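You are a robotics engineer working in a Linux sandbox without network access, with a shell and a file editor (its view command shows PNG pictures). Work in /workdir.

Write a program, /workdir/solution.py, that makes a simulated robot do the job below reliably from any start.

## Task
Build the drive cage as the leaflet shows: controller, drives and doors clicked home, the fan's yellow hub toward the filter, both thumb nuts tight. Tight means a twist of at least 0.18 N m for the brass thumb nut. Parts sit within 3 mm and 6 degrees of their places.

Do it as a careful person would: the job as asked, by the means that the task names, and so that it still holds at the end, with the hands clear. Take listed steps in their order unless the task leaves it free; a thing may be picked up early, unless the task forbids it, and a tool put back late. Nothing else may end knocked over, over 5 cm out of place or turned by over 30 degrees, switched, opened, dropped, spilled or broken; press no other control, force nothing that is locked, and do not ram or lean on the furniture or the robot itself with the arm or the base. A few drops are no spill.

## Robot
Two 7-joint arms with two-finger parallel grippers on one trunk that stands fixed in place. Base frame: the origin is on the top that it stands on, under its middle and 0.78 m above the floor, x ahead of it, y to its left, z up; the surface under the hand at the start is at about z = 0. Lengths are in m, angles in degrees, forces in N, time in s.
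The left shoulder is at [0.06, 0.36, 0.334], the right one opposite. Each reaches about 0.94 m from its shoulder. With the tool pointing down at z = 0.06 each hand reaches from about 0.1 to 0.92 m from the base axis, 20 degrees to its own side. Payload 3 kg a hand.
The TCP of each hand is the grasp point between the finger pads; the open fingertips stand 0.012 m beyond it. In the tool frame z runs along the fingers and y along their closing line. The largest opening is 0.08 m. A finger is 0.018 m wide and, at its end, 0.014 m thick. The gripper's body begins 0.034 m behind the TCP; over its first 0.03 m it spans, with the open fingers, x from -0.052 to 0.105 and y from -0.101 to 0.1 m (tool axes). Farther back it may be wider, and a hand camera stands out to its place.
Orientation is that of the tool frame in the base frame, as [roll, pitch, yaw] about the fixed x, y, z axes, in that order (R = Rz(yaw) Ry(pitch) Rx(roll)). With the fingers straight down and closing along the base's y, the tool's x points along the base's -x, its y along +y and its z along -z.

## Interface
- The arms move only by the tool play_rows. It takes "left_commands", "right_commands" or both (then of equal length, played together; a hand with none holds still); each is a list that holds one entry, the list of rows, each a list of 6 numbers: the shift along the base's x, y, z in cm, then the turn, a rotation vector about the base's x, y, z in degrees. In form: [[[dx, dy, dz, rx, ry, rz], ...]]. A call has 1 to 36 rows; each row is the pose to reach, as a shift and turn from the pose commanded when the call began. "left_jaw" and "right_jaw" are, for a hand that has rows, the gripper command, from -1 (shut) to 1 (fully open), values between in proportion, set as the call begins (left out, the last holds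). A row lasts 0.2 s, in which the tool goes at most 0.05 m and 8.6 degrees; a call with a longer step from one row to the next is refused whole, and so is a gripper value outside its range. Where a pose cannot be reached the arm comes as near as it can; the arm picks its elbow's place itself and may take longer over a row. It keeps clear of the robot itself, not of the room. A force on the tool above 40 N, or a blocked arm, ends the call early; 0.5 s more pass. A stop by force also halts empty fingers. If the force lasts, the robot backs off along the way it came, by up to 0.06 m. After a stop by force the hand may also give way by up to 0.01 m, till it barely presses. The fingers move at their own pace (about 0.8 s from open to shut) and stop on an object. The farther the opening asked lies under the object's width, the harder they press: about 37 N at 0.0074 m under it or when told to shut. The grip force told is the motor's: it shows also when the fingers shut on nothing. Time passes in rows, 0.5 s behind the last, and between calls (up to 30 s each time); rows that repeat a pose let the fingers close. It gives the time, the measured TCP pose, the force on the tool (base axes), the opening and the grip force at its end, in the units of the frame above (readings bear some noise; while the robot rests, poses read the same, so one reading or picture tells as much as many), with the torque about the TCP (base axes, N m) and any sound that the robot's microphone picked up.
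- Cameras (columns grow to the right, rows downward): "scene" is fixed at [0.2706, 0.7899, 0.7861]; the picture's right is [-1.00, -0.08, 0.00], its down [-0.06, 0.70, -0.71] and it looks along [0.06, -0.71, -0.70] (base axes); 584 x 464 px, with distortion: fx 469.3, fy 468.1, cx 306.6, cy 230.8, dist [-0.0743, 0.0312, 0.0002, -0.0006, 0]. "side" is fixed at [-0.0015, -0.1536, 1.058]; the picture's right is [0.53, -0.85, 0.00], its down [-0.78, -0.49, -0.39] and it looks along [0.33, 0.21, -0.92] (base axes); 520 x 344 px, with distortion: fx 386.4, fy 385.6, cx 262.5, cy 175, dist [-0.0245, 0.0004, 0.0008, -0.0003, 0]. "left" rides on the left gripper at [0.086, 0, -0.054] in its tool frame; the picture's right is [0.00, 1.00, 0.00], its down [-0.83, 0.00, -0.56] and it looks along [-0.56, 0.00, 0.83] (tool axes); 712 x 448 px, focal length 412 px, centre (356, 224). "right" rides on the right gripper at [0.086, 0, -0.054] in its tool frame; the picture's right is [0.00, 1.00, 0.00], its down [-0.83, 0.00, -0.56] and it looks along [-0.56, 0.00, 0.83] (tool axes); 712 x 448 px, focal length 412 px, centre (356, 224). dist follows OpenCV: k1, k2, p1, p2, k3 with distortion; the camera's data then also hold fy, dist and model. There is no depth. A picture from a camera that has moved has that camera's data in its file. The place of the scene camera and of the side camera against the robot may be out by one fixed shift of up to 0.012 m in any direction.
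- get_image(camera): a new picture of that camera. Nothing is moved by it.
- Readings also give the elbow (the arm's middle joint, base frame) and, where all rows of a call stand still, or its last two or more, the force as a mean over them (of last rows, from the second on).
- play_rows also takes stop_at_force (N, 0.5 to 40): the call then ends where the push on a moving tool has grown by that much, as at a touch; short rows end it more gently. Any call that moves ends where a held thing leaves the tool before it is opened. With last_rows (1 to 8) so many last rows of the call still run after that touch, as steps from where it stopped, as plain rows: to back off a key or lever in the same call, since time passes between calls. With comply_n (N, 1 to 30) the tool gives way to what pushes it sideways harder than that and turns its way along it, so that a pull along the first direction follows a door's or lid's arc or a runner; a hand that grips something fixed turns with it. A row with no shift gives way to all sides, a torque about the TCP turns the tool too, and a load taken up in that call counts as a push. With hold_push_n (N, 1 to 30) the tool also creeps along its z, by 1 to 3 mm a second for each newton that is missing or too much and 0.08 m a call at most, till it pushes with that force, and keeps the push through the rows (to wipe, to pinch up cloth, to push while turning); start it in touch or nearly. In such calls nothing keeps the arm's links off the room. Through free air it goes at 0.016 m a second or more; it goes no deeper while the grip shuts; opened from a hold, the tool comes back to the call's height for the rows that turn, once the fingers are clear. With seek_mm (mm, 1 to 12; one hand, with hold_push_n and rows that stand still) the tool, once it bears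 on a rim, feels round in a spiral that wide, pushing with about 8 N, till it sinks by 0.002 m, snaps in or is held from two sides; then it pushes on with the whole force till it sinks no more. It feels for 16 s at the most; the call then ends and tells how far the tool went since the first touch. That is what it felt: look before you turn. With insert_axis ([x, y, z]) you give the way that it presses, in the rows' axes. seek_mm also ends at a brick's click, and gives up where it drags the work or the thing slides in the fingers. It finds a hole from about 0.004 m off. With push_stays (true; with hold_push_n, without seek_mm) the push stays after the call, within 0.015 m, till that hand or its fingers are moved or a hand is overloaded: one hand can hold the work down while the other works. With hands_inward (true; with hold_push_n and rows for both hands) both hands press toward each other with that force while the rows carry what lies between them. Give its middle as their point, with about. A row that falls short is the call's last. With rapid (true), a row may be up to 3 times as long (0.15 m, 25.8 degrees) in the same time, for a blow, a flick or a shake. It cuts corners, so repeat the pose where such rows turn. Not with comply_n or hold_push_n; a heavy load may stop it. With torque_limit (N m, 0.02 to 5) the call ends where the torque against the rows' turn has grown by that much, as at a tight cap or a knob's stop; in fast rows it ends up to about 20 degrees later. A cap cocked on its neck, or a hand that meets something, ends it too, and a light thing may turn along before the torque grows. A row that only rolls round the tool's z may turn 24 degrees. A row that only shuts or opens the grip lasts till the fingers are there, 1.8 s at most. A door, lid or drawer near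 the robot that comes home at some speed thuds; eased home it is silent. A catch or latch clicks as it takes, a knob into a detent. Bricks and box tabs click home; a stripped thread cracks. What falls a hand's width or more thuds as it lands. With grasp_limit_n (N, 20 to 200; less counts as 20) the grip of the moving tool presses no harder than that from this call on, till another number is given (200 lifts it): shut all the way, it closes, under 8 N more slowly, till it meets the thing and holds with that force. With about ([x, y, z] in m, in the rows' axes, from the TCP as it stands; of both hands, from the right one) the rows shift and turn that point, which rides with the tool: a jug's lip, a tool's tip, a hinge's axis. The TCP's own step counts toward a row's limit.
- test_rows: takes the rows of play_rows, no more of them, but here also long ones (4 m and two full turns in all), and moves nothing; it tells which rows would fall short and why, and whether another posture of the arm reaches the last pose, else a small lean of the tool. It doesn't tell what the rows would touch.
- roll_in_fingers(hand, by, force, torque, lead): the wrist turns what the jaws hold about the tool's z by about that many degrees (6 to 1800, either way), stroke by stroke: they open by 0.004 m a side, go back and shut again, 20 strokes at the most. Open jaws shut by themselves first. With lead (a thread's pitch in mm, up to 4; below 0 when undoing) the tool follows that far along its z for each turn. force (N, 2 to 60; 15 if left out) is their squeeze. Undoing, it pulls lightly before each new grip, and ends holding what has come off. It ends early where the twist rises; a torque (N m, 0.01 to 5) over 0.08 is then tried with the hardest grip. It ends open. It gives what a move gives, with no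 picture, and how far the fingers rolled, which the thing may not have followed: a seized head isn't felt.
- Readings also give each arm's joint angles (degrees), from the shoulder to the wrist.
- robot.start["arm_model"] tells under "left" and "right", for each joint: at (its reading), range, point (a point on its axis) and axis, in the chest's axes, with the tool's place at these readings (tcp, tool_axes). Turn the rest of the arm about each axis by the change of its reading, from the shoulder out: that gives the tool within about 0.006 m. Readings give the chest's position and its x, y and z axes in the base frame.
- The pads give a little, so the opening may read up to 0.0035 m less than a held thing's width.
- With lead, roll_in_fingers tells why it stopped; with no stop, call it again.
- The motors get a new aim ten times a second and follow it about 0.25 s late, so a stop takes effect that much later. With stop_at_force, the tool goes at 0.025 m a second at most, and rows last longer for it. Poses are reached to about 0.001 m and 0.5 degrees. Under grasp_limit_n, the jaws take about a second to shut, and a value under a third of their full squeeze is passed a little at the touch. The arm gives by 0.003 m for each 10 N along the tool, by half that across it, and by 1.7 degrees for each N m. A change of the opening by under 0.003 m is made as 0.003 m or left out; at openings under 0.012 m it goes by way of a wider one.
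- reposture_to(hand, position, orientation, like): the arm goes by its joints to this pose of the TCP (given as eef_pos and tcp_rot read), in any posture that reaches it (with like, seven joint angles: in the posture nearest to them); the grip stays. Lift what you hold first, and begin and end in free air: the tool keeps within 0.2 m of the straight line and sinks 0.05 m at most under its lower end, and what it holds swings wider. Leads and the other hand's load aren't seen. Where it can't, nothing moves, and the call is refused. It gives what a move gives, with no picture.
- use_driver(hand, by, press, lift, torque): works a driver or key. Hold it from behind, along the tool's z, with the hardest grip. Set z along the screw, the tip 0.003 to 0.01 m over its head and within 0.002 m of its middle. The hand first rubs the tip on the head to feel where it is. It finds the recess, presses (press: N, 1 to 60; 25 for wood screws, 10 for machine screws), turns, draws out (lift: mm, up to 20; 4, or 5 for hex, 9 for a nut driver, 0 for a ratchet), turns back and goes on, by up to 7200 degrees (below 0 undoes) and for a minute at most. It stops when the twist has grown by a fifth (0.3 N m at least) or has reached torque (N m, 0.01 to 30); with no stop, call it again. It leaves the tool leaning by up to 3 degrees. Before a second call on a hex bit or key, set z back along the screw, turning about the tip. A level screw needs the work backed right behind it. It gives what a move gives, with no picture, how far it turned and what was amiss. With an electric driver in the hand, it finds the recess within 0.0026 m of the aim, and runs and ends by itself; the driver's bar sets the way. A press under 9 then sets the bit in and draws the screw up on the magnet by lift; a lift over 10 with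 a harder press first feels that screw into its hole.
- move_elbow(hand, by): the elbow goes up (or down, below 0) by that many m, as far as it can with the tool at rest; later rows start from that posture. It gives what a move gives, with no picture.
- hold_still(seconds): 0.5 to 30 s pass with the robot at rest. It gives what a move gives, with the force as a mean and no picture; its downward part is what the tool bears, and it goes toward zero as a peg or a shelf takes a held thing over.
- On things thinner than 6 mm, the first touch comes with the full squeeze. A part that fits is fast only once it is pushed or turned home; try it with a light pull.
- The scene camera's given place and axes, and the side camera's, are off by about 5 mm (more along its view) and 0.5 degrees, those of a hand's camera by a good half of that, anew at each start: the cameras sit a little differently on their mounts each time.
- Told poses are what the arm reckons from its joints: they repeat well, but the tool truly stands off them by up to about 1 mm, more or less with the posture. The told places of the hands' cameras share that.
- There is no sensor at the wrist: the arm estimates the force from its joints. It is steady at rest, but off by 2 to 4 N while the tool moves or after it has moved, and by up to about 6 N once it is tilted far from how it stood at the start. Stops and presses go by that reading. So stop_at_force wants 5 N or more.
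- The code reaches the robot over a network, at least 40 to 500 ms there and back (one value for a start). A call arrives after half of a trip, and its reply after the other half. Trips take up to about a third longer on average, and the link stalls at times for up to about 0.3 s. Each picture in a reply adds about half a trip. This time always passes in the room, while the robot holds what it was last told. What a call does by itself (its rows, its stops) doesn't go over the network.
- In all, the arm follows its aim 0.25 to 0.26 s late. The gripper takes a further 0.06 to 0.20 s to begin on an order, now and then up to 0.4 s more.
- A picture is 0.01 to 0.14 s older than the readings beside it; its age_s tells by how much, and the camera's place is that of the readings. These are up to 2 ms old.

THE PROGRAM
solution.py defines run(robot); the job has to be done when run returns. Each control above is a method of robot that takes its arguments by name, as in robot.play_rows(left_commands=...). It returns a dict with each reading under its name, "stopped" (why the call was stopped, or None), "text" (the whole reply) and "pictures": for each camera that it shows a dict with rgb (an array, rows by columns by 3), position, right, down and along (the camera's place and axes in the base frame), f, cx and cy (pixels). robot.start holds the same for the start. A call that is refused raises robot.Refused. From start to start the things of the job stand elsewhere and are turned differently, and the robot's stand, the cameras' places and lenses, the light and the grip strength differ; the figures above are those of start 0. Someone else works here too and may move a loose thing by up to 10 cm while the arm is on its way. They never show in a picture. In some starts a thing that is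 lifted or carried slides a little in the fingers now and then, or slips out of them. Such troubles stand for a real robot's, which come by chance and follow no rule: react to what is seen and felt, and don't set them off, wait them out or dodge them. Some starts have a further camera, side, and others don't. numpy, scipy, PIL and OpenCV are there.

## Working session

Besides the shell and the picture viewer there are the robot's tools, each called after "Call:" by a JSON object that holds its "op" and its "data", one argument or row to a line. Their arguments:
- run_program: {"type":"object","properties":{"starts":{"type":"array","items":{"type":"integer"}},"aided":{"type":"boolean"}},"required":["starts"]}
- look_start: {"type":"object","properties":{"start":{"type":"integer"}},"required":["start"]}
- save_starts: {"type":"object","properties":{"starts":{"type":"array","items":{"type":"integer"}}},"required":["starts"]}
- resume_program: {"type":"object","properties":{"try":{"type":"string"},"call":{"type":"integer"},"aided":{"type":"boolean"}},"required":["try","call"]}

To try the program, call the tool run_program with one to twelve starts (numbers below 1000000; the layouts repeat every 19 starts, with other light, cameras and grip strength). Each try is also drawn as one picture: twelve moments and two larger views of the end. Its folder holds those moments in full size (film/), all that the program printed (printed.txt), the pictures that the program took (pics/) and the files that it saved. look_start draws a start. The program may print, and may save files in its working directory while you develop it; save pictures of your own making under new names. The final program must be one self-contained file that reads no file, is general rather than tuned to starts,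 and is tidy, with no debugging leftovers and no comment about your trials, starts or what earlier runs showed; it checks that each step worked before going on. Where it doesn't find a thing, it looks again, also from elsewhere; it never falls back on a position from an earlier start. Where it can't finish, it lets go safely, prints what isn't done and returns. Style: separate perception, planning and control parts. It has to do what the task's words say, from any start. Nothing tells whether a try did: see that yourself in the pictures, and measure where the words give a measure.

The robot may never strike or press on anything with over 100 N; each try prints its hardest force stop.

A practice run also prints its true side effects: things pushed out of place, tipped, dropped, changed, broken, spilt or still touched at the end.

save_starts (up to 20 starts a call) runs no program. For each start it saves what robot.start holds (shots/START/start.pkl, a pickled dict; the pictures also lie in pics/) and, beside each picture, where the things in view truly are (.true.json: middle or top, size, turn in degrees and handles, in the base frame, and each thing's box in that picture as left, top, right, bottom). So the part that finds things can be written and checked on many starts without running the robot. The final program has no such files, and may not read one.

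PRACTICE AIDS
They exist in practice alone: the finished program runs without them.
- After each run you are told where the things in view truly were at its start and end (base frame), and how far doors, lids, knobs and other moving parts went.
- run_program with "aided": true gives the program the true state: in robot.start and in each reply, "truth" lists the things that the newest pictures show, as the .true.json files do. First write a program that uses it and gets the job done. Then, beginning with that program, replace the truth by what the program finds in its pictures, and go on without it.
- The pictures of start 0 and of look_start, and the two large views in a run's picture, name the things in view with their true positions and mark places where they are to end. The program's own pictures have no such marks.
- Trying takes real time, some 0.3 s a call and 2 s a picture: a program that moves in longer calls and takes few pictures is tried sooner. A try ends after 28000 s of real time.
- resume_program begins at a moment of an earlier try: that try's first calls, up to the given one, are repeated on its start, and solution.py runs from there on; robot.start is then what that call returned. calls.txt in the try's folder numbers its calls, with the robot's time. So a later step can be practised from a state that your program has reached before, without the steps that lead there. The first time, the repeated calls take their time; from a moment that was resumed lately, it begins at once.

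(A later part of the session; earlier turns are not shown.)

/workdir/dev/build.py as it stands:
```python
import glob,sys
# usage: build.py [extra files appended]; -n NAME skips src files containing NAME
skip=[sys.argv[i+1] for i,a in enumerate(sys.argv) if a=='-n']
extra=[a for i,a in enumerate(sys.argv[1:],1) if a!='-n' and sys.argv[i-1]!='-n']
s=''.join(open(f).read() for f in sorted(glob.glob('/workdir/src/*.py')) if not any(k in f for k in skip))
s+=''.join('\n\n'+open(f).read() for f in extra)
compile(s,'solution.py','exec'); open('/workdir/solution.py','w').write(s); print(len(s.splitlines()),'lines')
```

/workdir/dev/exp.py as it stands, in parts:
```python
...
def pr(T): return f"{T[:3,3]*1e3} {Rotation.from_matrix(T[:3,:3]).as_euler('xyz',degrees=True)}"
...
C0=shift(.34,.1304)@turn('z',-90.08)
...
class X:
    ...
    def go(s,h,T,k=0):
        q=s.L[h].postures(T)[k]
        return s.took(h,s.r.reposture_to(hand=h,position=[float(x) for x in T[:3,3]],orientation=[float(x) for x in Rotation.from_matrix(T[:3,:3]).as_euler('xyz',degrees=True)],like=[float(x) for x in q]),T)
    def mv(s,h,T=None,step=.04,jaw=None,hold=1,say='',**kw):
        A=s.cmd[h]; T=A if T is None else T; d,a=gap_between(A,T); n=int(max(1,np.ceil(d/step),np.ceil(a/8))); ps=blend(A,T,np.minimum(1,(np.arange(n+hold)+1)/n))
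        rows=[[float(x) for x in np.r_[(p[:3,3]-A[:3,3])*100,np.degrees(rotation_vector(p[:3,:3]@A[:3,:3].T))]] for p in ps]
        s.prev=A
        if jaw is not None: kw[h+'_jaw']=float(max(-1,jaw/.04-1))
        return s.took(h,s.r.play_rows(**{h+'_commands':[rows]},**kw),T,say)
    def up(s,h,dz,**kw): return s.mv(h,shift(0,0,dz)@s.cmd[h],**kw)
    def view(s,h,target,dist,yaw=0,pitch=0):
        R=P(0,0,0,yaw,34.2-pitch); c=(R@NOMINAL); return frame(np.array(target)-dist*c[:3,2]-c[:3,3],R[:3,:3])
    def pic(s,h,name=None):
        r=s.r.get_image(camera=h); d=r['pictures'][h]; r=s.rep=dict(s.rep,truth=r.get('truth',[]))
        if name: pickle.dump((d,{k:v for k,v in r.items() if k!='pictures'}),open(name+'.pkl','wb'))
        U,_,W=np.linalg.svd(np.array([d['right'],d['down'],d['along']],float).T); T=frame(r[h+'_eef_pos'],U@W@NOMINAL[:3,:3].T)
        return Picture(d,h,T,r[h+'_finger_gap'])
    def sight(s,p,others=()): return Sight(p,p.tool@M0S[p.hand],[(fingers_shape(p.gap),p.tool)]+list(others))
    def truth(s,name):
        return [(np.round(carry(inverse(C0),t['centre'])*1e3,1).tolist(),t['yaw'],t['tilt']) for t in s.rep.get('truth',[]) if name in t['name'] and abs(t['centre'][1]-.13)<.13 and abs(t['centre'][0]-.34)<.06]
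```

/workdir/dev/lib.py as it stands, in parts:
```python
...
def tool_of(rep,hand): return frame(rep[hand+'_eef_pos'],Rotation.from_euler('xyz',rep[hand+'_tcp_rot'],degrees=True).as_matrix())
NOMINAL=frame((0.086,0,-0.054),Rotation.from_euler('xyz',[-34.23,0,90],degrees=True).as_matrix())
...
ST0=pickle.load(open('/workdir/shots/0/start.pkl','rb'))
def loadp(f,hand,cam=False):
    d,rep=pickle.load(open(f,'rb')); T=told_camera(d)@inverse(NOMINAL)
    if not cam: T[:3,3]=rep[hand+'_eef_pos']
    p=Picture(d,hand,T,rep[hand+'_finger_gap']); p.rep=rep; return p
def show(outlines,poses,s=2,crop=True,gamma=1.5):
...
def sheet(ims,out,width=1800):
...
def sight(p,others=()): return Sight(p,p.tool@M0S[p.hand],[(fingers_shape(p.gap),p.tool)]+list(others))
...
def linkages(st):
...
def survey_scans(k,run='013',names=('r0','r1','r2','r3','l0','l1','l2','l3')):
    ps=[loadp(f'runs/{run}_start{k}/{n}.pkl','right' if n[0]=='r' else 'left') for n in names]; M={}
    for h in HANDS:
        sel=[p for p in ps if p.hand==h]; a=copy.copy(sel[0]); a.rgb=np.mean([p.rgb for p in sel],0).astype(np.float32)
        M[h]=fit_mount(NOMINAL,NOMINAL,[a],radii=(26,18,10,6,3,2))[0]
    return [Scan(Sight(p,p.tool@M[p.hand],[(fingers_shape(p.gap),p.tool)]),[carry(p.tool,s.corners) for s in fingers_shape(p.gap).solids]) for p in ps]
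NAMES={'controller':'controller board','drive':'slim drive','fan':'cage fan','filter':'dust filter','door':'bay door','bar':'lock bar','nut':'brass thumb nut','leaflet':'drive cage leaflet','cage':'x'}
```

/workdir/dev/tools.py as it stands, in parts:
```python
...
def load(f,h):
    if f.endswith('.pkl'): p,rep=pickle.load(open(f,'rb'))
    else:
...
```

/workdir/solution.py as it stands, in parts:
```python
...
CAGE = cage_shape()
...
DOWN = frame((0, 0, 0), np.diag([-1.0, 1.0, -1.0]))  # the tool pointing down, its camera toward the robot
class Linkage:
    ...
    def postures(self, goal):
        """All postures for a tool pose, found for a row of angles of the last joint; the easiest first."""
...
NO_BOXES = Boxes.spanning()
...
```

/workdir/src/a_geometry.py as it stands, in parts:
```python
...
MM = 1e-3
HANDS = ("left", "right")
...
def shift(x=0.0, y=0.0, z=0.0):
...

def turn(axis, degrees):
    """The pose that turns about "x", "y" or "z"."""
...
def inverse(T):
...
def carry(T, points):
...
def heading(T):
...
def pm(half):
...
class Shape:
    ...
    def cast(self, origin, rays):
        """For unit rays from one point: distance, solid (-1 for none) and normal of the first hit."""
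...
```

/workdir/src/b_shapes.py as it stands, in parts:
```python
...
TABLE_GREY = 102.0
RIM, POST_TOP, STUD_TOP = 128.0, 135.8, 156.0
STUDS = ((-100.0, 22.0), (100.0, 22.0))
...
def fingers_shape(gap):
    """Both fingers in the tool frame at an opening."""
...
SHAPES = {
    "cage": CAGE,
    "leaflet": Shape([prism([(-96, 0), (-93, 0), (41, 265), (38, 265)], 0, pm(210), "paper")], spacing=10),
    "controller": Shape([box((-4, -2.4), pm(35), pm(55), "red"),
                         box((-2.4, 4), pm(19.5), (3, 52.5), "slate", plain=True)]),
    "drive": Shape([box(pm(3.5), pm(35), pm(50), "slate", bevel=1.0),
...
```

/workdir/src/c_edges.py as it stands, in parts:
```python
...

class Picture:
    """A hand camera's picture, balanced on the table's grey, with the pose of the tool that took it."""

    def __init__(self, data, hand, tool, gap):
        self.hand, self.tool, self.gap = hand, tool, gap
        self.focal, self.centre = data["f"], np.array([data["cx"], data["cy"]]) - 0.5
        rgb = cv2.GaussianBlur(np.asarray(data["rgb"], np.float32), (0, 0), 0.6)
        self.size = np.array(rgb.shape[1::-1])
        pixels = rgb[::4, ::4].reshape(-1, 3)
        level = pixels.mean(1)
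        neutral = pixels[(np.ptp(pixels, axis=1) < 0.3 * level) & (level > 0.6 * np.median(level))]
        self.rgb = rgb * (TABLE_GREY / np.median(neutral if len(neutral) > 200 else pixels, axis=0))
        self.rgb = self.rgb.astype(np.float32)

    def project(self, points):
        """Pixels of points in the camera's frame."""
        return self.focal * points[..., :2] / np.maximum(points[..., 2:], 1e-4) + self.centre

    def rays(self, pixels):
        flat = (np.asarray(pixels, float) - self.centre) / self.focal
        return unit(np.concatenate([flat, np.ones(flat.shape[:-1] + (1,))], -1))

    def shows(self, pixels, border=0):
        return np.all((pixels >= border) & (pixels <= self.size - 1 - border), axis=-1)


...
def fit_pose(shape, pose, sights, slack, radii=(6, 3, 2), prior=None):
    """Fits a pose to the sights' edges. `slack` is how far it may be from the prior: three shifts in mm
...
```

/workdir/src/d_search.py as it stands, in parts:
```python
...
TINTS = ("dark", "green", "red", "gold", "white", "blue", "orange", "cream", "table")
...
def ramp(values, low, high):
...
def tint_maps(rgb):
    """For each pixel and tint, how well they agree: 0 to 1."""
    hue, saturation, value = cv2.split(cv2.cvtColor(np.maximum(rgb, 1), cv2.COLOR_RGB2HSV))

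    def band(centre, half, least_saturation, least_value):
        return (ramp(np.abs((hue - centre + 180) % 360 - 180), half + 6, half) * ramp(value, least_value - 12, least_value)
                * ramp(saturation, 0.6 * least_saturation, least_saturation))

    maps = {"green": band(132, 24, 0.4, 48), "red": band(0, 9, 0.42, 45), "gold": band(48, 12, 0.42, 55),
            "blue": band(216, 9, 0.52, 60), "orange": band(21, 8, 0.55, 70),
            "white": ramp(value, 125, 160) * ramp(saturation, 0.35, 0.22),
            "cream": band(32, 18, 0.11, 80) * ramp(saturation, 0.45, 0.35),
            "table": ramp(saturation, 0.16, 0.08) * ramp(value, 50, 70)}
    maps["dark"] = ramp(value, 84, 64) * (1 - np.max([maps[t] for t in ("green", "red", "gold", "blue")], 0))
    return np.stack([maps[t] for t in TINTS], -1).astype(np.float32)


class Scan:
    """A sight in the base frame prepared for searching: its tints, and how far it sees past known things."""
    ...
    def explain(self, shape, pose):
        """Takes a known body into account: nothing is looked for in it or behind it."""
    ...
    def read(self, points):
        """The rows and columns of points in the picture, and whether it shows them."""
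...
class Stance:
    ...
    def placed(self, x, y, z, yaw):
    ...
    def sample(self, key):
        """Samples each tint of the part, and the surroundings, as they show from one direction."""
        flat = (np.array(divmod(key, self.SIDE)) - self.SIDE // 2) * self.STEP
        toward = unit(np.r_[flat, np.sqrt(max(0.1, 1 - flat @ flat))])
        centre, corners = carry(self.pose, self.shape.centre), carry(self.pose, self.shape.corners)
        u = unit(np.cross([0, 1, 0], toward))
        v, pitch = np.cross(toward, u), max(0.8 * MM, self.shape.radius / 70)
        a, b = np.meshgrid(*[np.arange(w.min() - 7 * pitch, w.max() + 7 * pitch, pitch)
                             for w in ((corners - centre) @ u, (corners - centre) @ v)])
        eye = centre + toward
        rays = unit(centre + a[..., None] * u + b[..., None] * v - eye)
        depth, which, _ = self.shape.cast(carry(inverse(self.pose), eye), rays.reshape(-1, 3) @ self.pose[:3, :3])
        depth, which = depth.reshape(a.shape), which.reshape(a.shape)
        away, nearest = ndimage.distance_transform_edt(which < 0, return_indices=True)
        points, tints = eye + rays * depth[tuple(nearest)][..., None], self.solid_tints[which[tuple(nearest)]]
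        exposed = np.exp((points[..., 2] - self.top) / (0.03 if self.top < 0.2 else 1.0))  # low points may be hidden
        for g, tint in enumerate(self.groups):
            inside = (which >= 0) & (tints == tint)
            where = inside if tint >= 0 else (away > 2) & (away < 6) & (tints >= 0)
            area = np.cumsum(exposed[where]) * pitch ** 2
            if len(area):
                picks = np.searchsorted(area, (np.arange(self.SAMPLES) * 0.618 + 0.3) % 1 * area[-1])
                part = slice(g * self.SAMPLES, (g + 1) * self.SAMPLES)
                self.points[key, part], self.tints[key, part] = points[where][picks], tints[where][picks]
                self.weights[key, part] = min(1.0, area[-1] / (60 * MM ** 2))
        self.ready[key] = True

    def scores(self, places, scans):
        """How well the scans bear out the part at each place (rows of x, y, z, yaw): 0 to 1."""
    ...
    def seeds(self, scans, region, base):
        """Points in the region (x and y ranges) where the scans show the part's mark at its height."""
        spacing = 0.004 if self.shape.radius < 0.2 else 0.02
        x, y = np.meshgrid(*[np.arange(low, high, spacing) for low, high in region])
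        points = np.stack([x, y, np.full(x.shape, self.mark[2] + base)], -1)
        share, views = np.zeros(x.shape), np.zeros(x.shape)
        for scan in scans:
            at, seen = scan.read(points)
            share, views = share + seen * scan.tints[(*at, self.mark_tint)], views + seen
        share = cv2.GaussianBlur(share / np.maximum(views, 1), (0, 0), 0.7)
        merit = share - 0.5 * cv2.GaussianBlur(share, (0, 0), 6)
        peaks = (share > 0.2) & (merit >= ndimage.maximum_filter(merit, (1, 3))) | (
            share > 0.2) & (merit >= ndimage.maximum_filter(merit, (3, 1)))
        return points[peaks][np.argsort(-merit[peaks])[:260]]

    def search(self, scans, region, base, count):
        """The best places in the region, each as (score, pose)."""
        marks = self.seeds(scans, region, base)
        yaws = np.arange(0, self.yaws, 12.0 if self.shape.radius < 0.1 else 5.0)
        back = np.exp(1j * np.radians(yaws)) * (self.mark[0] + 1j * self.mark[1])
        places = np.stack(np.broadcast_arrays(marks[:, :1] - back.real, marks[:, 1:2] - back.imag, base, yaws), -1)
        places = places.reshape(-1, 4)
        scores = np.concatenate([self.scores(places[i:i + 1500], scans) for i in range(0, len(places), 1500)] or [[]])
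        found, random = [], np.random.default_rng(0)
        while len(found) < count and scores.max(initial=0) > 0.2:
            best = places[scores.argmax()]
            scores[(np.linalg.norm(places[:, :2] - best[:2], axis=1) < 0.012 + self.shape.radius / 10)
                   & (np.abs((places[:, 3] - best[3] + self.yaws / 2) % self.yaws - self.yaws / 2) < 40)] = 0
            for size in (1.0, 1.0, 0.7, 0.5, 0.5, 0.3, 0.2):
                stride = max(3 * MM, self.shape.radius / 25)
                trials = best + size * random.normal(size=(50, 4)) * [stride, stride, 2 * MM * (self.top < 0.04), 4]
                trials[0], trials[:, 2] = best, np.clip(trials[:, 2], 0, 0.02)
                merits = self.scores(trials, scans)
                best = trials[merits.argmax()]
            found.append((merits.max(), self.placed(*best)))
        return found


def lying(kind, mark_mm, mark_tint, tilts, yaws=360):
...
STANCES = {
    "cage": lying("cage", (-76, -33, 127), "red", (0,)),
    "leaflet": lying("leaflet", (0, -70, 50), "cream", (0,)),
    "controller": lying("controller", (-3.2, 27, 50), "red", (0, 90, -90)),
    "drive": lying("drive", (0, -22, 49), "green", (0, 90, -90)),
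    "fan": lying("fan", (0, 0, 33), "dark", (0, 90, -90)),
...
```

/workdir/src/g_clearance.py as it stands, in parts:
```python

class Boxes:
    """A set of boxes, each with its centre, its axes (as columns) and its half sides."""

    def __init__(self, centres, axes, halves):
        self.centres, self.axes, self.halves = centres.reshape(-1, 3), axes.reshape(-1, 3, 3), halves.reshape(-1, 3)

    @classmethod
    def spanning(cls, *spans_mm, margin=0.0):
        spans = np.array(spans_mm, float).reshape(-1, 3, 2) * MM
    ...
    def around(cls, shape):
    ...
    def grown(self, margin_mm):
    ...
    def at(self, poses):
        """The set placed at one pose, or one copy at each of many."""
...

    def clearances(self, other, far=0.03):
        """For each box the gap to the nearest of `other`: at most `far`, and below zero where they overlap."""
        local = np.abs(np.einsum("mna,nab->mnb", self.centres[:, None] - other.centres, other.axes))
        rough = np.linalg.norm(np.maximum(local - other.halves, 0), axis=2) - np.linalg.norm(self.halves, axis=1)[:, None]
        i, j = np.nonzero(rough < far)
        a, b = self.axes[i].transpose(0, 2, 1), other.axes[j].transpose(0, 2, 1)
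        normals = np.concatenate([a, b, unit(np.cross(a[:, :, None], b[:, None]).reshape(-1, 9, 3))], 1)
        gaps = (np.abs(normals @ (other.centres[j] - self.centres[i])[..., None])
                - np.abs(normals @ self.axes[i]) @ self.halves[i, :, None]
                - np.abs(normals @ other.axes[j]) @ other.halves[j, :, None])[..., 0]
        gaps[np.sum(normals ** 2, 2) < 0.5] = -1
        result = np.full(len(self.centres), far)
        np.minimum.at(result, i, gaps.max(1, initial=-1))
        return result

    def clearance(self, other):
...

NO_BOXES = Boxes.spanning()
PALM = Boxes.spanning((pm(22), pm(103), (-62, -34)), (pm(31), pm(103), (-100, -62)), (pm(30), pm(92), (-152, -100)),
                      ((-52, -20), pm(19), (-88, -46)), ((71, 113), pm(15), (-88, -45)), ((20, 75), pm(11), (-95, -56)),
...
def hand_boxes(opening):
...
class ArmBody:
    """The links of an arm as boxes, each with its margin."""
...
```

View /workdir/v/a.png

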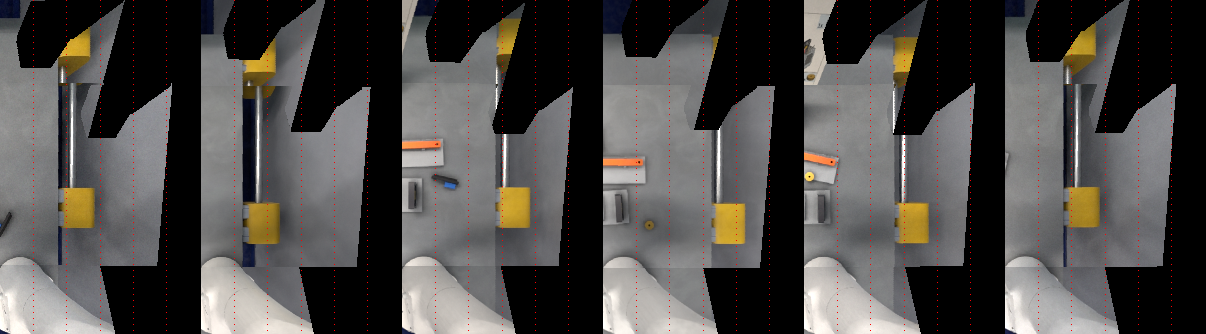

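```bash
cd /workdir && python3 - <<'E'
s=open('src/d_search.py').read()
s=s.replace('ramp(value, 84, 64)','ramp(value, 92, 72)')
s=s.replace('''        depth, which, _ = self.shape.cast(carry(inverse(self.pose), eye), rays.reshape(-1, 3) @ self.pose[:3, :3])
        depth, which = depth.reshape(a.shape), which.reshape(a.shape)
''','''        depth, which, normal = self.shape.cast(carry(inverse(self.pose), eye), rays.reshape(-1, 3) @ self.pose[:3, :3])
        depth, which, upward = (w.reshape(a.shape) for w in (depth, which, normal @ self.pose[2, :3]))
''')
s=s.replace('''        exposed = np.exp((points[..., 2] - self.top) / (0.03 if self.top < 0.2 else 1.0))  # low points may be hidden
''','''        exposed = np.exp((points[..., 2] - self.top) / (0.03 if self.top < 0.2 else 1.0))  # low points may be hidden
        exposed *= np.where(which < 0, 1, 0.1 + 0.9 * np.clip(upward, 0, 1))  # and sides lie in the shade
''')
s=s.replace('''            for size in (1.0, 1.0, 0.7, 0.5, 0.5, 0.3, 0.2):
                stride = max(3 * MM, self.shape.radius / 25)
                trials = best + size * random.normal(size=(50, 4)) * [stride, stride, 2 * MM * (self.top < 0.04), 4]
                trials[0], trials[:, 2] = best, np.clip(trials[:, 2], 0, 0.02)
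                merits = self.scores(trials, scans)
                best = trials[merits.argmax()]
''','''            size, stride = 1.0, max(3 * MM, self.shape.radius / 15)
            while size > 0.15:
                trials = best + size * random.normal(size=(50, 4)) * [stride, stride, 2 * MM * (self.top < 0.04), 4]
                trials[0], trials[:, 2] = best, np.clip(trials[:, 2], 0, 0.02)
                merits = self.scores(trials, scans)
                best, size = trials[merits.argmax()], size * (1.0 if merits.max() > merits[0] + 0.01 else 0.6)
''')
open('src/d_search.py','w').write(s)
s=open('src/b_shapes.py').read()
s=s.replace('[(-96, 0), (-93, 0), (41, 265), (38, 265)]','[(-93, 0), (-90, 0), (53, 265), (50, 265)]')
open('src/b_shapes.py','w').write(s)
# move Boxes into geometry
g=open('src/g_clearance.py').read(); a=g.index('class Boxes:'); b=g.index('NO_BOXES =')
B=g[a:b]; g=g[:a]+g[b:]; g=g.replace('NO_BOXES = Boxes.spanning()\n','')
B=B.replace('''    def clearances(''','''    def corners(self):
        signs = np.array(list(itertools.product((-1, 1), repeat=3)))
        return self.centres[:, None] + (signs * self.halves[:, None]) @ self.axes.transpose(0, 2, 1)

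    def clearances(''')
open('src/g_clearance.py','w').write(g)
open('src/a_geometry.py','a').write('\n\n'+B+'NO_BOXES = Boxes.spanning()\n')
E
cat > src/e_scene.py <<'E'


# --- What is known of the table.

def hull_boxes(kind):
    """The room that a thing takes up."""
    if kind == "cage":
        return Boxes.spanning((pm(106), pm(40.2), (0, RIM)), (pm(124), pm(52), (0, 13)), *[
            span for x, y in STUDS for span in (((x - 6.5, x + 6.5), (y - 9, y + 9), (RIM, POST_TOP)),
                                                ((x - 3, x + 3), (y - 3, y + 3), (RIM, STUD_TOP)))])
    if kind == "leaflet":
        return (Boxes.spanning((pm(212), (-30, 4), (0, 303))).at(shift(y=-0.093) @ turn("x", -28.4) @ turn("z", 180))
                + Boxes.spanning((pm(212), (-40, 100), (0, 90)), (pm(212), (20, 100), (90, 200))))
    return Boxes.around(SHAPES[kind])


HULLS = {kind: hull_boxes(kind) for kind in SHAPES}
MAST = Boxes.spanning((pm(52), pm(52), (0, 52)), ((-85, 80), pm(28), (48, 95)), (pm(25), pm(25), (95, 900)))


class Thing:
    def __init__(self, kind, pose):
        self.kind, self.shape, self.pose = kind, SHAPES[kind], pose

    def boxes(self):
        return HULLS[self.kind].at(self.pose)


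def refine(kind, pose, sights, radii=(4, 2, 2)):
    """Fits the pose of something that rests on the table."""
    if kind in ("cage", "leaflet") or kind.endswith("rest"):
        return fit_pose(SHAPES[kind], pose, sights, (15, 15, 0.3, 0.1, 0.1, 5), radii=(4 * radii[0], 2 * radii[0]) + radii
                        if kind != "cage" else radii)
    lean = 8 if kind in ("door", "nut") else 2
    return fit_pose(SHAPES[kind], pose, sights, (6, 6, 3, lean, lean, 6), radii=radii)


def find(kind, scans, region, occupied):
    """The best match for a kind of thing in a region: its merit (0 to 1) and pose. It can't lie in `occupied` room."""
    fixed = kind in ("cage", "leaflet")
    candidates = [(score * (1.0 if index == 0 or kind == "door" else 0.85), pose)
                  for index, stance in enumerate(STANCES[kind])
                  for score, pose in stance.search(scans, region, 0.0 if fixed else 0.008, 6 if index == 0 else 3)
                  if HULLS[kind].at(pose).clearance(occupied) > -5 * MM]
    best = (0.0, None)
    for score, pose in sorted(candidates, key=lambda c: -c[0])[:8]:
        if score > best[0]:
            fit = refine(kind, pose, [scan.sight for scan in scans])
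            merit = score * fit.support * min(1.0, fit.count / 25)
            if merit > best[0] and HULLS[kind].at(fit.pose).clearance(occupied) > -3 * MM:
                best = (merit, fit.pose)
    return best
E
python3 - <<'E'
s=open('/workdir/dev/lib.py').read()
s=s.replace('''[carry(p.tool,s.corners) for s in fingers_shape(p.gap).solids]) for p in ps]''','''[carry(p.tool,s.corners) for s in fingers_shape(p.gap).solids]+list((FIXED+BODY[p.hand].boxes(p.rep[p.hand+'_joint angles'],slice(0,3))+BODY[OTHER[p.hand]].boxes(p.rep[OTHER[p.hand]+'_joint angles'])+hand_boxes(.08).at(tool_of(p.rep,OTHER[p.hand]))).corners())) for p in ps]
OTHER={'left':'right','right':'left'}
BODY={h:ArmBody(L) for h,L in linkages(ST0).items()}
FIXED=MAST+BODY['left'].base+BODY['right'].base''')
open('/workdir/dev/lib.py','w').write(s)
E
cat > /tmp/t.py <<'E'
exec(open('dev/lib.py').read())
sys.path.insert(0,'dev'); from truth import truth
import time
REG=((0.0,0.8),(-0.6,0.66))
CNT={'drive':4,'door':4,'nut':2}
for k in map(int,sys.argv[1].split(',')):
    sc=survey_scans(k); line=[]; occ=FIXED.grown(-10); t0=time.time()
    for kind in 'cage,leaflet,bar,door,controller,drive,filter,fan,nut'.split(','):
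      T=[np.array(t['c']) for t in truth(k) if t['name']==NAMES[kind]]; out=[]
      for j in range(CNT.get(kind,1)+1):
        s,P=find(kind,sc,REG,occ)
        if P is None: out.append('-'); continue
        out.append('%.2f/%s'%(s,'%.0f'%(1e3*min(np.linalg.norm(c[:2]-P[:2,3]) for c in T)) if T else '(%.0f,%.0f,%.0f)'%(P[0,3]*1e3,P[1,3]*1e3,heading(P))))
        if j<CNT.get(kind,1):
            occ=occ+HULLS[kind].at(P)
            for x in sc: x.explain(SHAPES[kind],P)
      line.append(kind[:4]+' '+' '.join(out[:-1])+' ['+out[-1]+']')
    print(k,'%.0fs'%(time.time()-t0),'; '.join(line))
E
export OMP_NUM_THREADS=1; python3 /tmp/t.py 0,1,2 & python3 /tmp/t.py 3,4,5 > /tmp/o; wait; cat /tmp/o
```

```text
0 32s cage 0.45/(340,130,-90) [0.06/(674,35,-112)]; leaf 0.84/0 [-]; bar 0.98/1 [-]; door 0.72/1 0.72/2 0.50/5 0.62/457 [0.63/1]; cont 0.43/1 [0.13/47]; driv 0.45/1 0.49/3 0.53/2 0.62/2 [0.11/41]; filt 0.18/943 [0.24/942]; fan 0.58/640 [0.42/664]; nut 0.74/1 0.70/2 [0.14/418]
1 26s cage 0.49/(291,179,-90) [0.08/(774,240,27)]; leaf 0.25/(671,615,37) [0.04/(680,199,54)]; bar 0.94/0 [0.20/346]; door 0.83/1 0.74/1 0.72/1 0.70/1 [0.23/162]; cont 0.46/2 [0.26/10]; driv 0.56/4 0.38/4 0.37/9 0.47/13 [0.34/11]; filt 0.21/380 [0.18/429]; fan 0.49/760 [0.72/2]; nut 0.83/1 0.70/1 [0.23/596]
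2 26s cage 0.39/(341,28,-90) [0.04/(753,125,6)]; leaf 0.54/39 [-]; bar 0.89/5 [-]; door 0.79/4 0.68/4 0.59/2 0.38/5 [0.22/696]; cont 0.47/5 [0.22/5]; driv 0.48/1 0.43/1 0.39/4 0.39/10 [-]; filt 0.58/2 [0.15/953]; fan 0.16/271 [-]; nut 0.69/7 0.51/3 [0.44/127]
3 32s cage 0.47/(291,-20,-90) [0.09/(838,123,-12)]; leaf 0.68/1 [-]; bar 0.89/1 [0.09/961]; door 0.78/0 0.77/0 0.75/1 0.70/1 [0.20/682]; cont 0.49/5 [0.14/25]; driv 0.51/1 0.48/2 0.44/1 0.45/2 [0.16/422]; filt - [-]; fan 0.19/253 [0.18/309]; nut 0.81/1 0.62/2 [0.42/878]
4 32s cage 0.28/(290,33,-90) [0.05/(651,-75,-58)]; leaf 0.57/4 [-]; bar 0.82/4 [-]; door 0.71/4 0.70/2 0.70/2 0.48/1 [0.24/637]; cont 0.44/7 [0.19/7]; driv 0.51/0 0.49/0 0.45/1 0.48/0 [-]; filt 0.83/1 [0.13/975]; fan 0.43/713 [0.25/657]; nut 0.87/2 0.72/3 [0.43/724]
5 28s cage 0.48/(341,131,-90) [0.05/(755,234,32)]; leaf 0.11/(775,187,-132) [-]; bar 0.98/1 [-]; door 0.71/1 0.71/2 0.58/3 0.50/1 [0.48/648]; cont 0.35/1 [0.03/45]; driv 0.44/1 0.36/1 0.60/3 0.53/1 [0.08/45]; filt 0.67/1 [0.21/734]; fan 0.47/625 [0.25/691]; nut 0.64/1 0.57/1 [0.20/709]
```

```bash
cd /workdir && rm -f v/a.png && cat >> dev/lib.py <<'E'
def ortho_sheet(sc,things,res=.0025):
    x,y=np.meshgrid(np.arange(.9,-.08,-res),np.arange(.8,-.7,-res),indexing='ij'); X=np.stack([x,y,0*x],-1); im=np.zeros(x.shape+(3,),np.uint8); best=np.full(x.shape,9.)
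    for s in sc:
        p=s.sight.picture; l=carry(s.to_camera,X); px=p.project(l); at,seen=s.read(X); ok=p.shows(px)&(s.reach[at]>0); d=np.linalg.norm(X[...,:2]-s.sight.camera[:2,3],axis=-1); m=ok&(d<best); best[m]=d[m]
        im[m]=np.clip(p.rgb[at][m]*1.3,0,255)[:,::-1]
    for kind,P,txt in things:
        c=carry(P,SHAPES[kind].corners); u=np.c_[(.8-c[:,1])/res,(.9-c[:,0])/res].astype(np.int32); cv2.polylines(im,[cv2.convexHull(u)],True,(255,0,255),1); cv2.putText(im,txt,tuple(int(w) for w in u.min(0)),0,.38,(0,255,255))
    return im
E
cat > /tmp/t.py <<'E'
exec(open('dev/lib.py').read())
import time
REG=((0.0,0.8),(-0.6,0.66))
CNT={'drive':4,'door':4,'nut':2}
for k in map(int,sys.argv[1].split(',')):
    sc=survey_scans(k); line=[]; occ=FIXED.grown(-10); t0=time.time(); th=[]
    for kind in 'cage,leaflet,bar,door,controller,drive,filter,fan,nut'.split(','):
      for j in range(CNT.get(kind,1)):
        s,P=find(kind,sc,REG,occ)
        if P is None: continue
        th.append((kind,P,kind[:3]+'%.2f'%s)); occ=occ+HULLS[kind].at(P)
        for x in sc: x.explain(SHAPES[kind],P)
    cv2.imwrite(f'/tmp/o{k}.png',ortho_sheet(sc,th))
E
export OMP_NUM_THREADS=1; python3 /tmp/t.py 0,1 & python3 /tmp/t.py 3,5; wait; python3 -c "
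exec(open('dev/lib.py').read()); sheet([cv2.imread(f'/tmp/o{k}.png') for k in (0,1,3,5)],'v/a.png',1200)"
```

```text
(no output)
```

View /workdir/v/a.png

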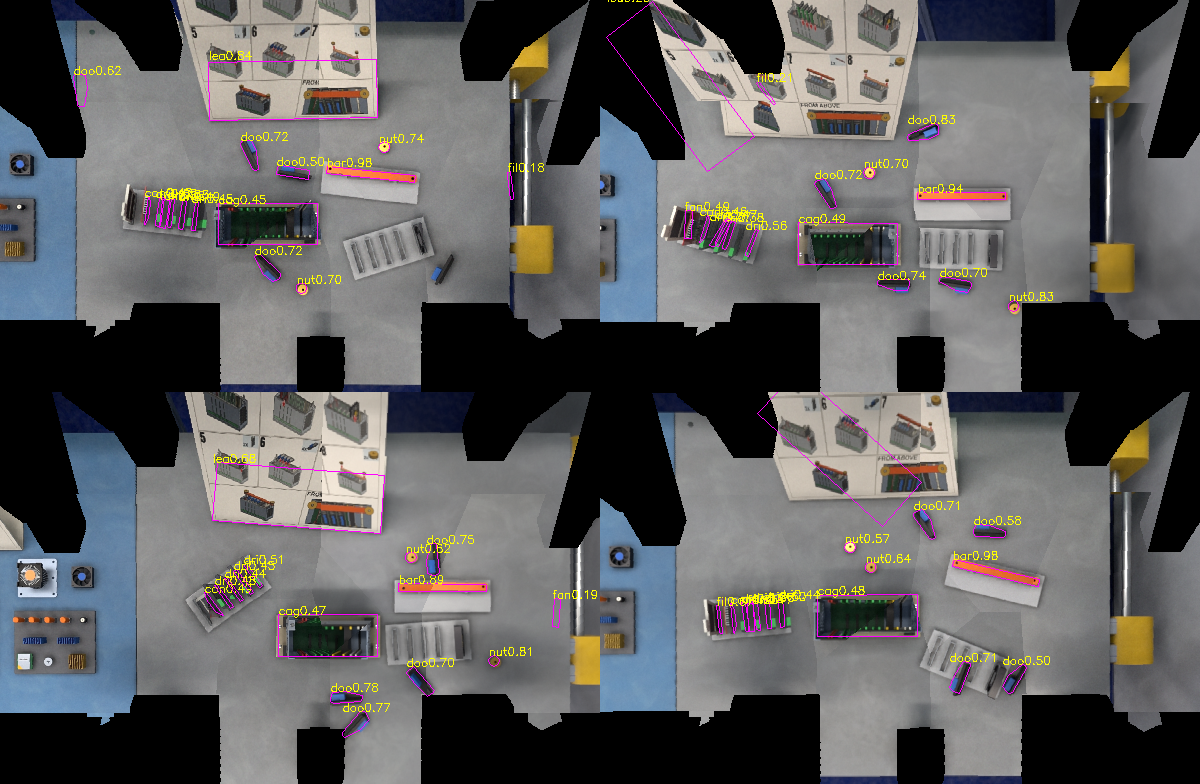

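```bash
cd /workdir && cat > /tmp/t2.py <<'E'
exec(open('dev/lib.py').read())
sys.path.insert(0,'dev'); from truth import truth
for k in (0,3,5):
  for h in HANDS:
    out=[]
    for i in range(5):
        d,rep=pickle.load(open(f'runs/013_start{k}/{h[0]}{i}.pkl','rb')); p=loadp(f'runs/013_start{k}/{h[0]}{i}.pkl',h); raw=np.asarray(d['rgb'],float)
        X=np.array([[.22,.33,0],[.5,.36,0],[.4,-.4,0],[.18,-.02,0]]); l=carry(inverse(p.tool@NOMINAL),X); u=p.project(l).astype(int); ok=p.shows(u,10)
        out.append(' '.join('%3.0f'%np.median(raw[v-4:v+4,w-4:w+4,1]) if o else '  -' for (w,v),o in zip(u,ok))+' g%s'%np.round((raw/np.maximum(p.rgb,1))[::8,::8].reshape(-1,3).__array__().mean(0),2))
    print(k,h[0],' | '.join(out))
for k in (0,3,5):
    sc=survey_scans(k)
    for kind in ('filter','fan'):
        t=[t for t in truth(k) if t['name']==NAMES[kind]][0]; st=STANCES[kind][0]
        pl=np.array([[t['c'][0],t['c'][1],.008,t['yaw']+a] for a in (0,180)]); sd=st.seeds(sc,((0,.8),(-.45,.55)),.008)
        print(k,kind,st.scores(pl,sc),len(sd),np.sort(np.linalg.norm(sd[:,:2]-carry(shift(*pl[0,:3])@turn('z',pl[0,3]),st.mark)[:2],axis=1))[:2]*1e3,['%.2f'%refine(kind,st.placed(*q),[x.sight for x in sc]).support for q in pl])
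E
python3 /tmp/t2.py
```

```text
0 l  76 102   -   - g[0.93 0.92 0.95] |  83   -   -  84 g[0.88 0.87 0.9 ] |  87  98   -  96 g[0.92 0.91 0.94] |   -  92   -   - g[0.9  0.89 0.92] |   -   -   -   - g[0.84 0.84 0.88]
0 r   -   -  89  93 g[0.88 0.9  0.94] |   -   - 132 106 g[0.98 1.   1.03] |   -   -  98 112 g[0.96 0.98 1.01] |   -   -  95   - g[0.94 0.96 0.99] |   -   -   -   - g[0.84 0.87 0.94]
3 l  94 114   -   - g[0.98 1.   1.04] | 110   -   - 105 g[1.11 1.13 1.18] | 103 112   - 108 g[1.   1.02 1.07] |   - 110   -   - g[0.96 0.98 1.02] |   -   -   -   - g[0.94 0.97 1.01]
3 r   -   - 122 129 g[1.13 1.11 1.12] |   -   - 147 124 g[1.25 1.22 1.23] |   -   - 120 126 g[1.18 1.15 1.16] |   -   - 123   - g[1.15 1.13 1.13] |   -   -   -   - g[1.11 1.09 1.12]
5 l  95 129   -   - g[1.2  1.19 1.14] | 122   -   - 131 g[1.31 1.28 1.23] | 108 115   - 119 g[1.11 1.1  1.06] |   - 126   -   - g[1.23 1.22 1.18] |   -   -   -   - g[1.19 1.2  1.19]
5 r   -   - 104 144 g[1.13 1.09 1.04] |   -   - 148 140 g[1.24 1.18 1.11] |   -   -  97 138 g[1.11 1.05 1.  ] |   -   - 105   - g[1.15 1.1  1.04] |   -   -   -   - g[0.95 0.91 0.88]
0 filter [0.81 0.59] 260 [334.16 335.48] ['0.51', '0.41']
0 fan [0.76 0.38] 260 [2.24 3.61] ['0.77', '0.67']
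3 filter [0.85 0.51] 260 [213.91 214.89] ['0.78', '0.59']
3 fan [0.62 0.34] 260 [339.78 345.31] ['0.70', '0.68']
5 filter [0.79 0.64] 260 [25.06 29.04] ['0.48', '0.32']
5 fan [0.74 0.37] 260 [25.3  29.12] ['0.68', '0.62']
```

```bash
cd /workdir && python3 - <<'E'
s=open('src/c_edges.py').read()
a=s.index('class Picture:'); b=s.index('    def project(')
s=s[:a]+'''def table_colour(rgb):
    """The raw colour of the grey that fills most of a picture."""
    pixels = np.asarray(rgb, float)[::4, ::4].reshape(-1, 3)
    level = pixels.mean(1)
    neutral = pixels[(np.ptp(pixels, axis=1) < 0.3 * level) & (level > 0.6 * np.median(level))]
    return np.median(neutral if len(neutral) > 200 else pixels, axis=0)


class Picture:
    """A hand camera's picture with the pose of the tool that took it. It is balanced on `grey`, the table's
    colour in that camera."""

    def __init__(self, data, hand, tool, gap, grey):
        self.hand, self.tool, self.gap = hand, tool, gap
        self.focal, self.centre = data["f"], np.array([data["cx"], data["cy"]]) - 0.5
        rgb = cv2.GaussianBlur(np.asarray(data["rgb"], np.float32), (0, 0), 0.6)
        self.size = np.array(rgb.shape[1::-1])
        light = np.clip(table_colour(rgb).mean() / grey.mean(), 0.8, 1.15)
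        self.rgb = (rgb * (TABLE_GREY / (grey * light))).astype(np.float32)

'''+s[b:]
open('src/c_edges.py','w').write(s)
s=open('src/d_search.py').read()
s=s.replace('''            "cream": band(32, 18, 0.11, 80) * ramp(saturation, 0.45, 0.35),''','''            "cream": np.maximum(band(32, 18, 0.1, 80), ramp(value, 145, 170)) * ramp(saturation, 0.45, 0.35),''')
s=s.replace('''        merit = share - 0.5 * cv2.GaussianBlur(share, (0, 0), 6)
        peaks = (share > 0.2) & (merit >= ndimage.maximum_filter(merit, (1, 3))) | (
            share > 0.2) & (merit >= ndimage.maximum_filter(merit, (3, 1)))
        return points[peaks][np.argsort(-merit[peaks])[:260]]
''','''        merit = share - 0.9 * cv2.GaussianBlur(share, (0, 0), 6)
        ridges = merit >= np.minimum(ndimage.maximum_filter(merit, (1, 3)), ndimage.maximum_filter(merit, (3, 1)))
        return points[ridges & (share > 0.2)][np.argsort(-merit[ridges & (share > 0.2)])[:400]]
''')
s=s.replace('''    "leaflet": lying("leaflet", (0, -70, 50), "cream", (0,)),''','''    "leaflet": lying("leaflet", (180, -80, 25), "cream", (0,)),''')
open('src/d_search.py','w').write(s)
s=open('src/e_scene.py').read()
s=s.replace('''def find(kind''','''def table_extent(scans, middle, limits):
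    """The x and y ranges of the table around a point of it: as far as the scans show its grey."""
    axes = [np.arange(low, high, 0.005) for low, high in limits]
    x, y = np.meshgrid(*axes, indexing="ij")
    grey, gold, known = np.zeros(x.shape), np.zeros(x.shape), np.zeros(x.shape, bool)
    for scan in scans:
        at, seen = scan.read(np.stack([x, y, np.zeros(x.shape)], -1))
        grey = np.maximum(grey, seen * scan.tints[(*at, TINTS.index("table"))])
        gold, known = np.maximum(gold, seen * scan.tints[(*at, TINTS.index("gold"))]), known | seen
    extent = []
    for axis, band in ((0, np.abs(y - middle[1]) < 0.4), (1, np.abs(x - middle[0]) < 0.25)):
        count = (known & band).sum(1 - axis)
        off = (count > 20) & (((grey * band).sum(1 - axis) < 0.35 * count) | ((gold * band).sum(1 - axis) > 0.18 * count))
        edges, (low, high) = axes[axis][off], limits[axis]
        extent.append((edges[edges < middle[axis] - 0.2].max(initial=low) + 0.015,
                       edges[edges > middle[axis] + 0.2].min(initial=high) - 0.015))
    return extent


def find(kind''')
open('src/e_scene.py','w').write(s)
s=open('dev/lib.py').read()
s=s.replace("def loadp(f,hand,cam=False):","def loadp(f,hand,cam=False,grey=None):").replace("p=Picture(d,hand,T,rep[hand+'_finger_gap'])","p=Picture(d,hand,T,rep[hand+'_finger_gap'],table_colour(d['rgb']) if grey is None else grey)")
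s=s.replace("""    ps=[loadp(f'runs/{run}_start{k}/{n}.pkl','right' if n[0]=='r' else 'left') for n in names]; M={}""","""    G={h:np.median([table_colour(pickle.load(open(f'runs/{run}_start{k}/{h}{i}.pkl','rb'))[0]['rgb']) for i in range(3)],0) for h in 'rl'}
    ps=[loadp(f'runs/{run}_start{k}/{n}.pkl','right' if n[0]=='r' else 'left',grey=G[n[0]]) for n in names]; M={}""")
open('dev/lib.py','w').write(s)
s=open('dev/exp.py').read()
s=s.replace("Picture(d,h,T,r[h+'_finger_gap'])","Picture(d,h,T,r[h+'_finger_gap'],np.array({'left':(94,93,96),'right':(97,99,102)}[h],float))")
open('dev/exp.py','w').write(s)
E
cat > /tmp/t.py <<'E'
exec(open('dev/lib.py').read())
sys.path.insert(0,'dev'); from truth import truth
import time
CNT={'drive':4,'door':4,'nut':2}
for k in map(int,sys.argv[1].split(',')):
    REG=((-0.05,0.85),(-0.72,0.75))
    sc=survey_scans(k); line=[]; occ=FIXED.grown(-10); t0=time.time(); th=[]
    for kind in 'cage,leaflet,bar,door,controller,filter,drive,fan,nut'.split(','):
      T=[np.array(t['c']) for t in truth(k) if t['name']==NAMES[kind]]; out=[]
      for j in range(CNT.get(kind,1)+(kind not in('cage','leaflet'))):
        s,P=find(kind,sc,REG,occ)
        if P is None: out.append('-'); continue
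        out.append('%.2f/%s'%(s,'%.0f'%(1e3*min(np.linalg.norm(c[:2]-P[:2,3]) for c in T)) if T else '(%.0f,%.0f,%.0f)'%(P[0,3]*1e3,P[1,3]*1e3,heading(P))))
        if j<CNT.get(kind,1):
            th.append((kind,P,kind[:3]+'%.2f'%s)); occ=occ+HULLS[kind].at(P)
            for x in sc: x.explain(SHAPES[kind],P)
        else: out[-1]='['+out[-1]+']'
      if kind=='cage': REG=table_extent(sc,P[:2,3],REG); out.append(str(np.round(np.ravel(REG),2)))
      line.append(kind[:4]+' '+' '.join(out))
    print(k,'%.0fs'%(time.time()-t0),'; '.join(line)); cv2.imwrite(f'/tmp/o{k}.png',ortho_sheet(sc,th))
E
export OMP_NUM_THREADS=1; python3 /tmp/t.py 0,1,2 & python3 /tmp/t.py 3,4,5 > /tmp/o; wait; cat /tmp/o
```

```text
0 32s cage 0.48/(340,130,-90) [-0.04  0.84 -0.46  0.6 ]; leaf 0.85/0; bar 0.98/1 -; door 0.70/1 0.72/2 0.64/463 0.48/5 [0.31/5]; cont 0.42/1 [0.12/43]; filt 0.77/2 -; driv 0.45/1 0.47/3 0.53/2 0.61/2 [0.13/42]; fan 0.46/669 [0.41/609]; nut 0.72/1 0.70/2 [0.19/399]
1 26s cage 0.49/(291,179,-90) [-0.04  0.84 -0.42  0.65]; leaf 0.76/(650,276,-92); bar 0.94/0 -; door 0.82/1 0.74/1 0.72/1 0.70/1 -; cont 0.49/3 -; filt 0.81/3 -; driv 0.55/4 0.26/8 0.27/1 0.24/55 -; fan 0.72/2 -; nut 0.82/1 0.69/1 [0.21/602]
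2 28s cage 0.40/(341,28,-90) [-0.04  0.84 -0.58  0.5 ]; leaf 0.73/4; bar 0.89/5 -; door 0.79/4 0.69/4 0.64/5 0.25/4 -; cont 0.47/2 [0.14/56]; filt 0.59/2 [0.10/954]; driv 0.48/1 0.43/1 0.39/4 0.35/10 [0.12/39]; fan 0.17/261 [0.32/235]; nut 0.68/7 0.53/2 [0.24/405]
3 32s cage 0.48/(291,-20,-90) [-0.04  0.84 -0.62  0.45]; leaf 0.70/1; bar 0.90/1 -; door 0.78/0 0.77/0 0.77/1 0.32/4 -; cont 0.50/5 [0.20/26]; filt 0.59/2 -; driv 0.51/1 0.48/2 0.45/1 0.45/2 [0.08/51]; fan 0.20/302 [0.15/250]; nut 0.82/1 0.58/2 [0.28/470]
4 34s cage 0.28/(290,33,-90) [-0.04  0.84 -0.57  0.5 ]; leaf 0.58/4; bar 0.95/3 -; door 0.71/4 0.70/2 0.70/2 0.49/2 [0.01/512]; cont 0.44/1 [0.11/42]; filt 0.83/1 [0.12/898]; driv 0.48/0 0.50/0 0.46/1 0.48/0 -; fan 0.26/619 [0.25/663]; nut 0.89/2 0.71/3 [0.22/284]
5 28s cage 0.48/(341,131,-90) [-0.04  0.84 -0.47  0.6 ]; leaf 0.80/(729,116,-89); bar 0.96/1 -; door 0.71/1 0.71/2 0.36/3 0.53/634 [0.49/1]; cont 0.35/1 [0.27/7]; filt 0.66/1 [0.13/979]; driv 0.33/3 0.53/1 0.37/1 0.31/44 -; fan 0.49/625 [0.18/686]; nut 0.62/1 0.56/1 [0.15/644]
```

```bash
cd /workdir
cat >> dev/exp.py <<'E'
    def look(s,h,kind,at,dist=.24,yaws=(0,),pitch=10,r=.06,name=None):
        sc=[]
        for i,y in enumerate(yaws):
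            s.go(h,s.view(h,at,dist,y,pitch)); p=s.pic(h,name and f'{name}{i}'); sc.append(Scan(s.sight(p,[(CAGE,C0)]),[carry(p.tool,k.corners) for k in fingers_shape(p.gap).solids]))
        m,T=find(kind,sc,((at[0]-r,at[0]+r),(at[1]-r,at[1]+r)),NO_BOXES); print(kind,'%.2f'%m,pr(T)); return T
    def inhand(s,h,kind,G,obs=None,name=None,slack=(2,2,2,4,4,4)):
        ps=[s.pic(h,name and name+'_own')]+([s.pic(obs,name and name+'_obs')] if obs else []); T=ps[0].tool
        F=fit_pose(SHAPES[kind],T@inverse(G),[s.sight(p,[(CAGE,C0)]+([] if p.hand==h else [(fingers_shape(ps[0].gap),T)])) for p in ps],slack,radii=(10,5,3,2))
        G2=inverse(F.pose)@T; print('inhand %.2f %d'%(F.support,F.count),pr(G@inverse(G2)),'| cage:',pr(inverse(C0)@F.pose)); return G2
E
cat > /tmp/e.py <<'E'
def run(robot):
    robot.start.setdefault('arm_model',pickle.load(open('/workdir/shots/0/start.pkl','rb'))['arm_model']) if 'arm_model' not in robot.start else 0
    x=X(robot); h='left'; print(robot.start['right_eef_pos'],robot.start['left_eef_pos'])
    x.mv(h,jaw=.044); D=x.look(h,'door',(.466,.066,.01),yaws=(0,40),name='d')
    s=np.sign(D[2,0]); Gs=[shift(.005*s,-.0183,.013)@turn('y',70*s)@DOWN@turn('z',f) for f in (0,180)]
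    for G in Gs: T=D@G; print(pr(T),'camera up',T[2,0],len(x.L[h].postures(T)))
    G=[G for G in Gs if len(x.L[h].postures(D@G))][0]; T=D@G
    x.go(h,shift(0,0,.15)@T@shift(0,0,-.04)); x.mv(h,T@shift(0,0,-.04)); x.pic(h,'pre'); x.mv(h,T,step=.01,stop_at_force=12,say='down'); x.mv(h,jaw=0,say='grip'); x.up(h,.03,step=.015,say='up')
    G=x.inhand(h,'door',G,name='h1')
E
python3 dev/build.py dev/exp.py /tmp/e.py; grep -n arm_model runs/011_start0/solution.py | head -3; ls runs/011_start0 | head -30
```

```text
1002 lines
546:        s.L={h:Linkage(st['arm_model'][h],chest) for h in HANDS}; s.cmd={h:tool_of(st,h) for h in HANDS}; s.n=0
577:    if 'arm_model' not in robot.start: robot.start['arm_model']=pickle.load(open('/workdir/shots/0/start.pkl','rb'))['arm_model']
calls.txt
film
film.png
filter_own.pkl
pics
printed.txt
solution.py
```

Call:
{"op": "resume_program", "data": {
  "try": "011_start0",
  "call": 122,
  "aided": true
}}

```text
start 0: the program ran to its end; ended at 185 s after 12 calls; force stops 0; side effects: cage door3 is still touched; picture: runs/014_start0/film.png
truly, at the start (base frame, m): cage fan middle [0.305, -0.248, 0.043], turned -73.0 degrees; dust filter middle [0.377, 0.466, 0.072], turned -97.0 degrees; lock bar middle [0.463, -0.129, 0.019], turned -96.0 degrees; slim drive middle [0.358, 0.312, 0.058], turned -97.0 degrees; slim drive middle [0.362, 0.341, 0.058], turned -97.0 degrees; slim drive middle [0.365, 0.371, 0.058], turned -97.0 degrees; slim drive middle [0.369, 0.401, 0.058], turned -97.0 degrees; bay door middle [0.512, 0.17, 0.011], turned -63.0 degrees; bay door middle [0.229, 0.133, 0.011], turned 138.0 degrees; bay door middle [0.232, -0.307, 0.011], turned 63.0 degrees; bay door middle [0.466,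 0.066, 0.011], turned -8.0 degrees; brass thumb nut middle [0.179, 0.045, 0.007], turned -82.0 degrees; brass thumb nut middle [0.532, -0.161, 0.007], turned -49.0 degrees; controller board middle [0.373, 0.43, 0.063], turned -97.0 degrees; drive cage leaflet middle [0.695, 0.067, 0.133], turned -89.0 degrees; lock bar rest middle [0.443, -0.127, 0.008], turned -96.0 degrees
truly, at the end (base frame, m): cage fan middle [0.34, 0.078, 0.097], turned -90.0 degrees; dust filter middle [0.36, 0.051, 0.158], turned -90.0 degrees; lock bar middle [0.463, -0.129, 0.019], turned -96.0 degrees; slim drive middle [0.358, 0.312, 0.058], turned -97.0 degrees; slim drive middle [0.362, 0.341, 0.058], turned -97.0 degrees; slim drive middle [0.365, 0.371, 0.058], turned -97.0 degrees; slim drive middle [0.34, 0.18, 0.07], turned -90.0 degrees; bay door middle [0.512, 0.17, 0.011], turned -63.0 degrees; bay door middle [0.229, 0.133, 0.011], turned 138.0 degrees; bay door middle [0.232, -0.307, 0.011], turned 63.0 degrees; bay door middle [0.465, 0.068, 0.038], turned -35.0 degrees; brass thumb nut middle [0.179, 0.045, 0.007], turned -82.0 degrees; brass thumb nut middle [0.532, -0.161, 0.007], turned -49.0 degrees; controller board middle [0.34, 0.203, 0.075], turned -90.0 degrees; drive cage frame middle [0.34, 0.13, 0.083], turned -90.0 degrees; drive cage leaflet middle [0.695, 0.067, 0.133], turned -89.0 degrees
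[0.35, -0.3501, 0.3297] [0.3502, 0.4499, 0.33]
door 0.32 [472.17 102.18  13.66] [109.16  82.77 100.78]
[482.45  81.73  15.9 ] [172.62 -22.22 174.28] camera up 0.37812033288204155 31
[482.45  81.73  15.9 ] [-172.62   22.22   -5.72] camera up -0.37812033288204155 31
[182] down tcp [ 49.3  143.97  18.5 ] F [3.5, 2.2, 8.5] M [-0.36, 0.06, 0.01] gap 0.0441 0.1 |  
[184] grip tcp [ 50.4  143.07  18.1 ] F [3.3, -2.1, 5.3] M [-0.31, 0.2, 0.03] gap 0.0316 37.5 |  
[185] up tcp [ 48.3  141.97  45.3 ] F [1.7, 1.7, -1.8] M [-0.01, 0.16, 0.12] gap 0.0316 36.8 |  
inhand 0.19 47 [ 1.67 -1.76 -0.12] [ 0.55 -1.95  3.45] | cage: [ 29.31 131.33  41.28] [ 92.52  79.37 173.19]
```

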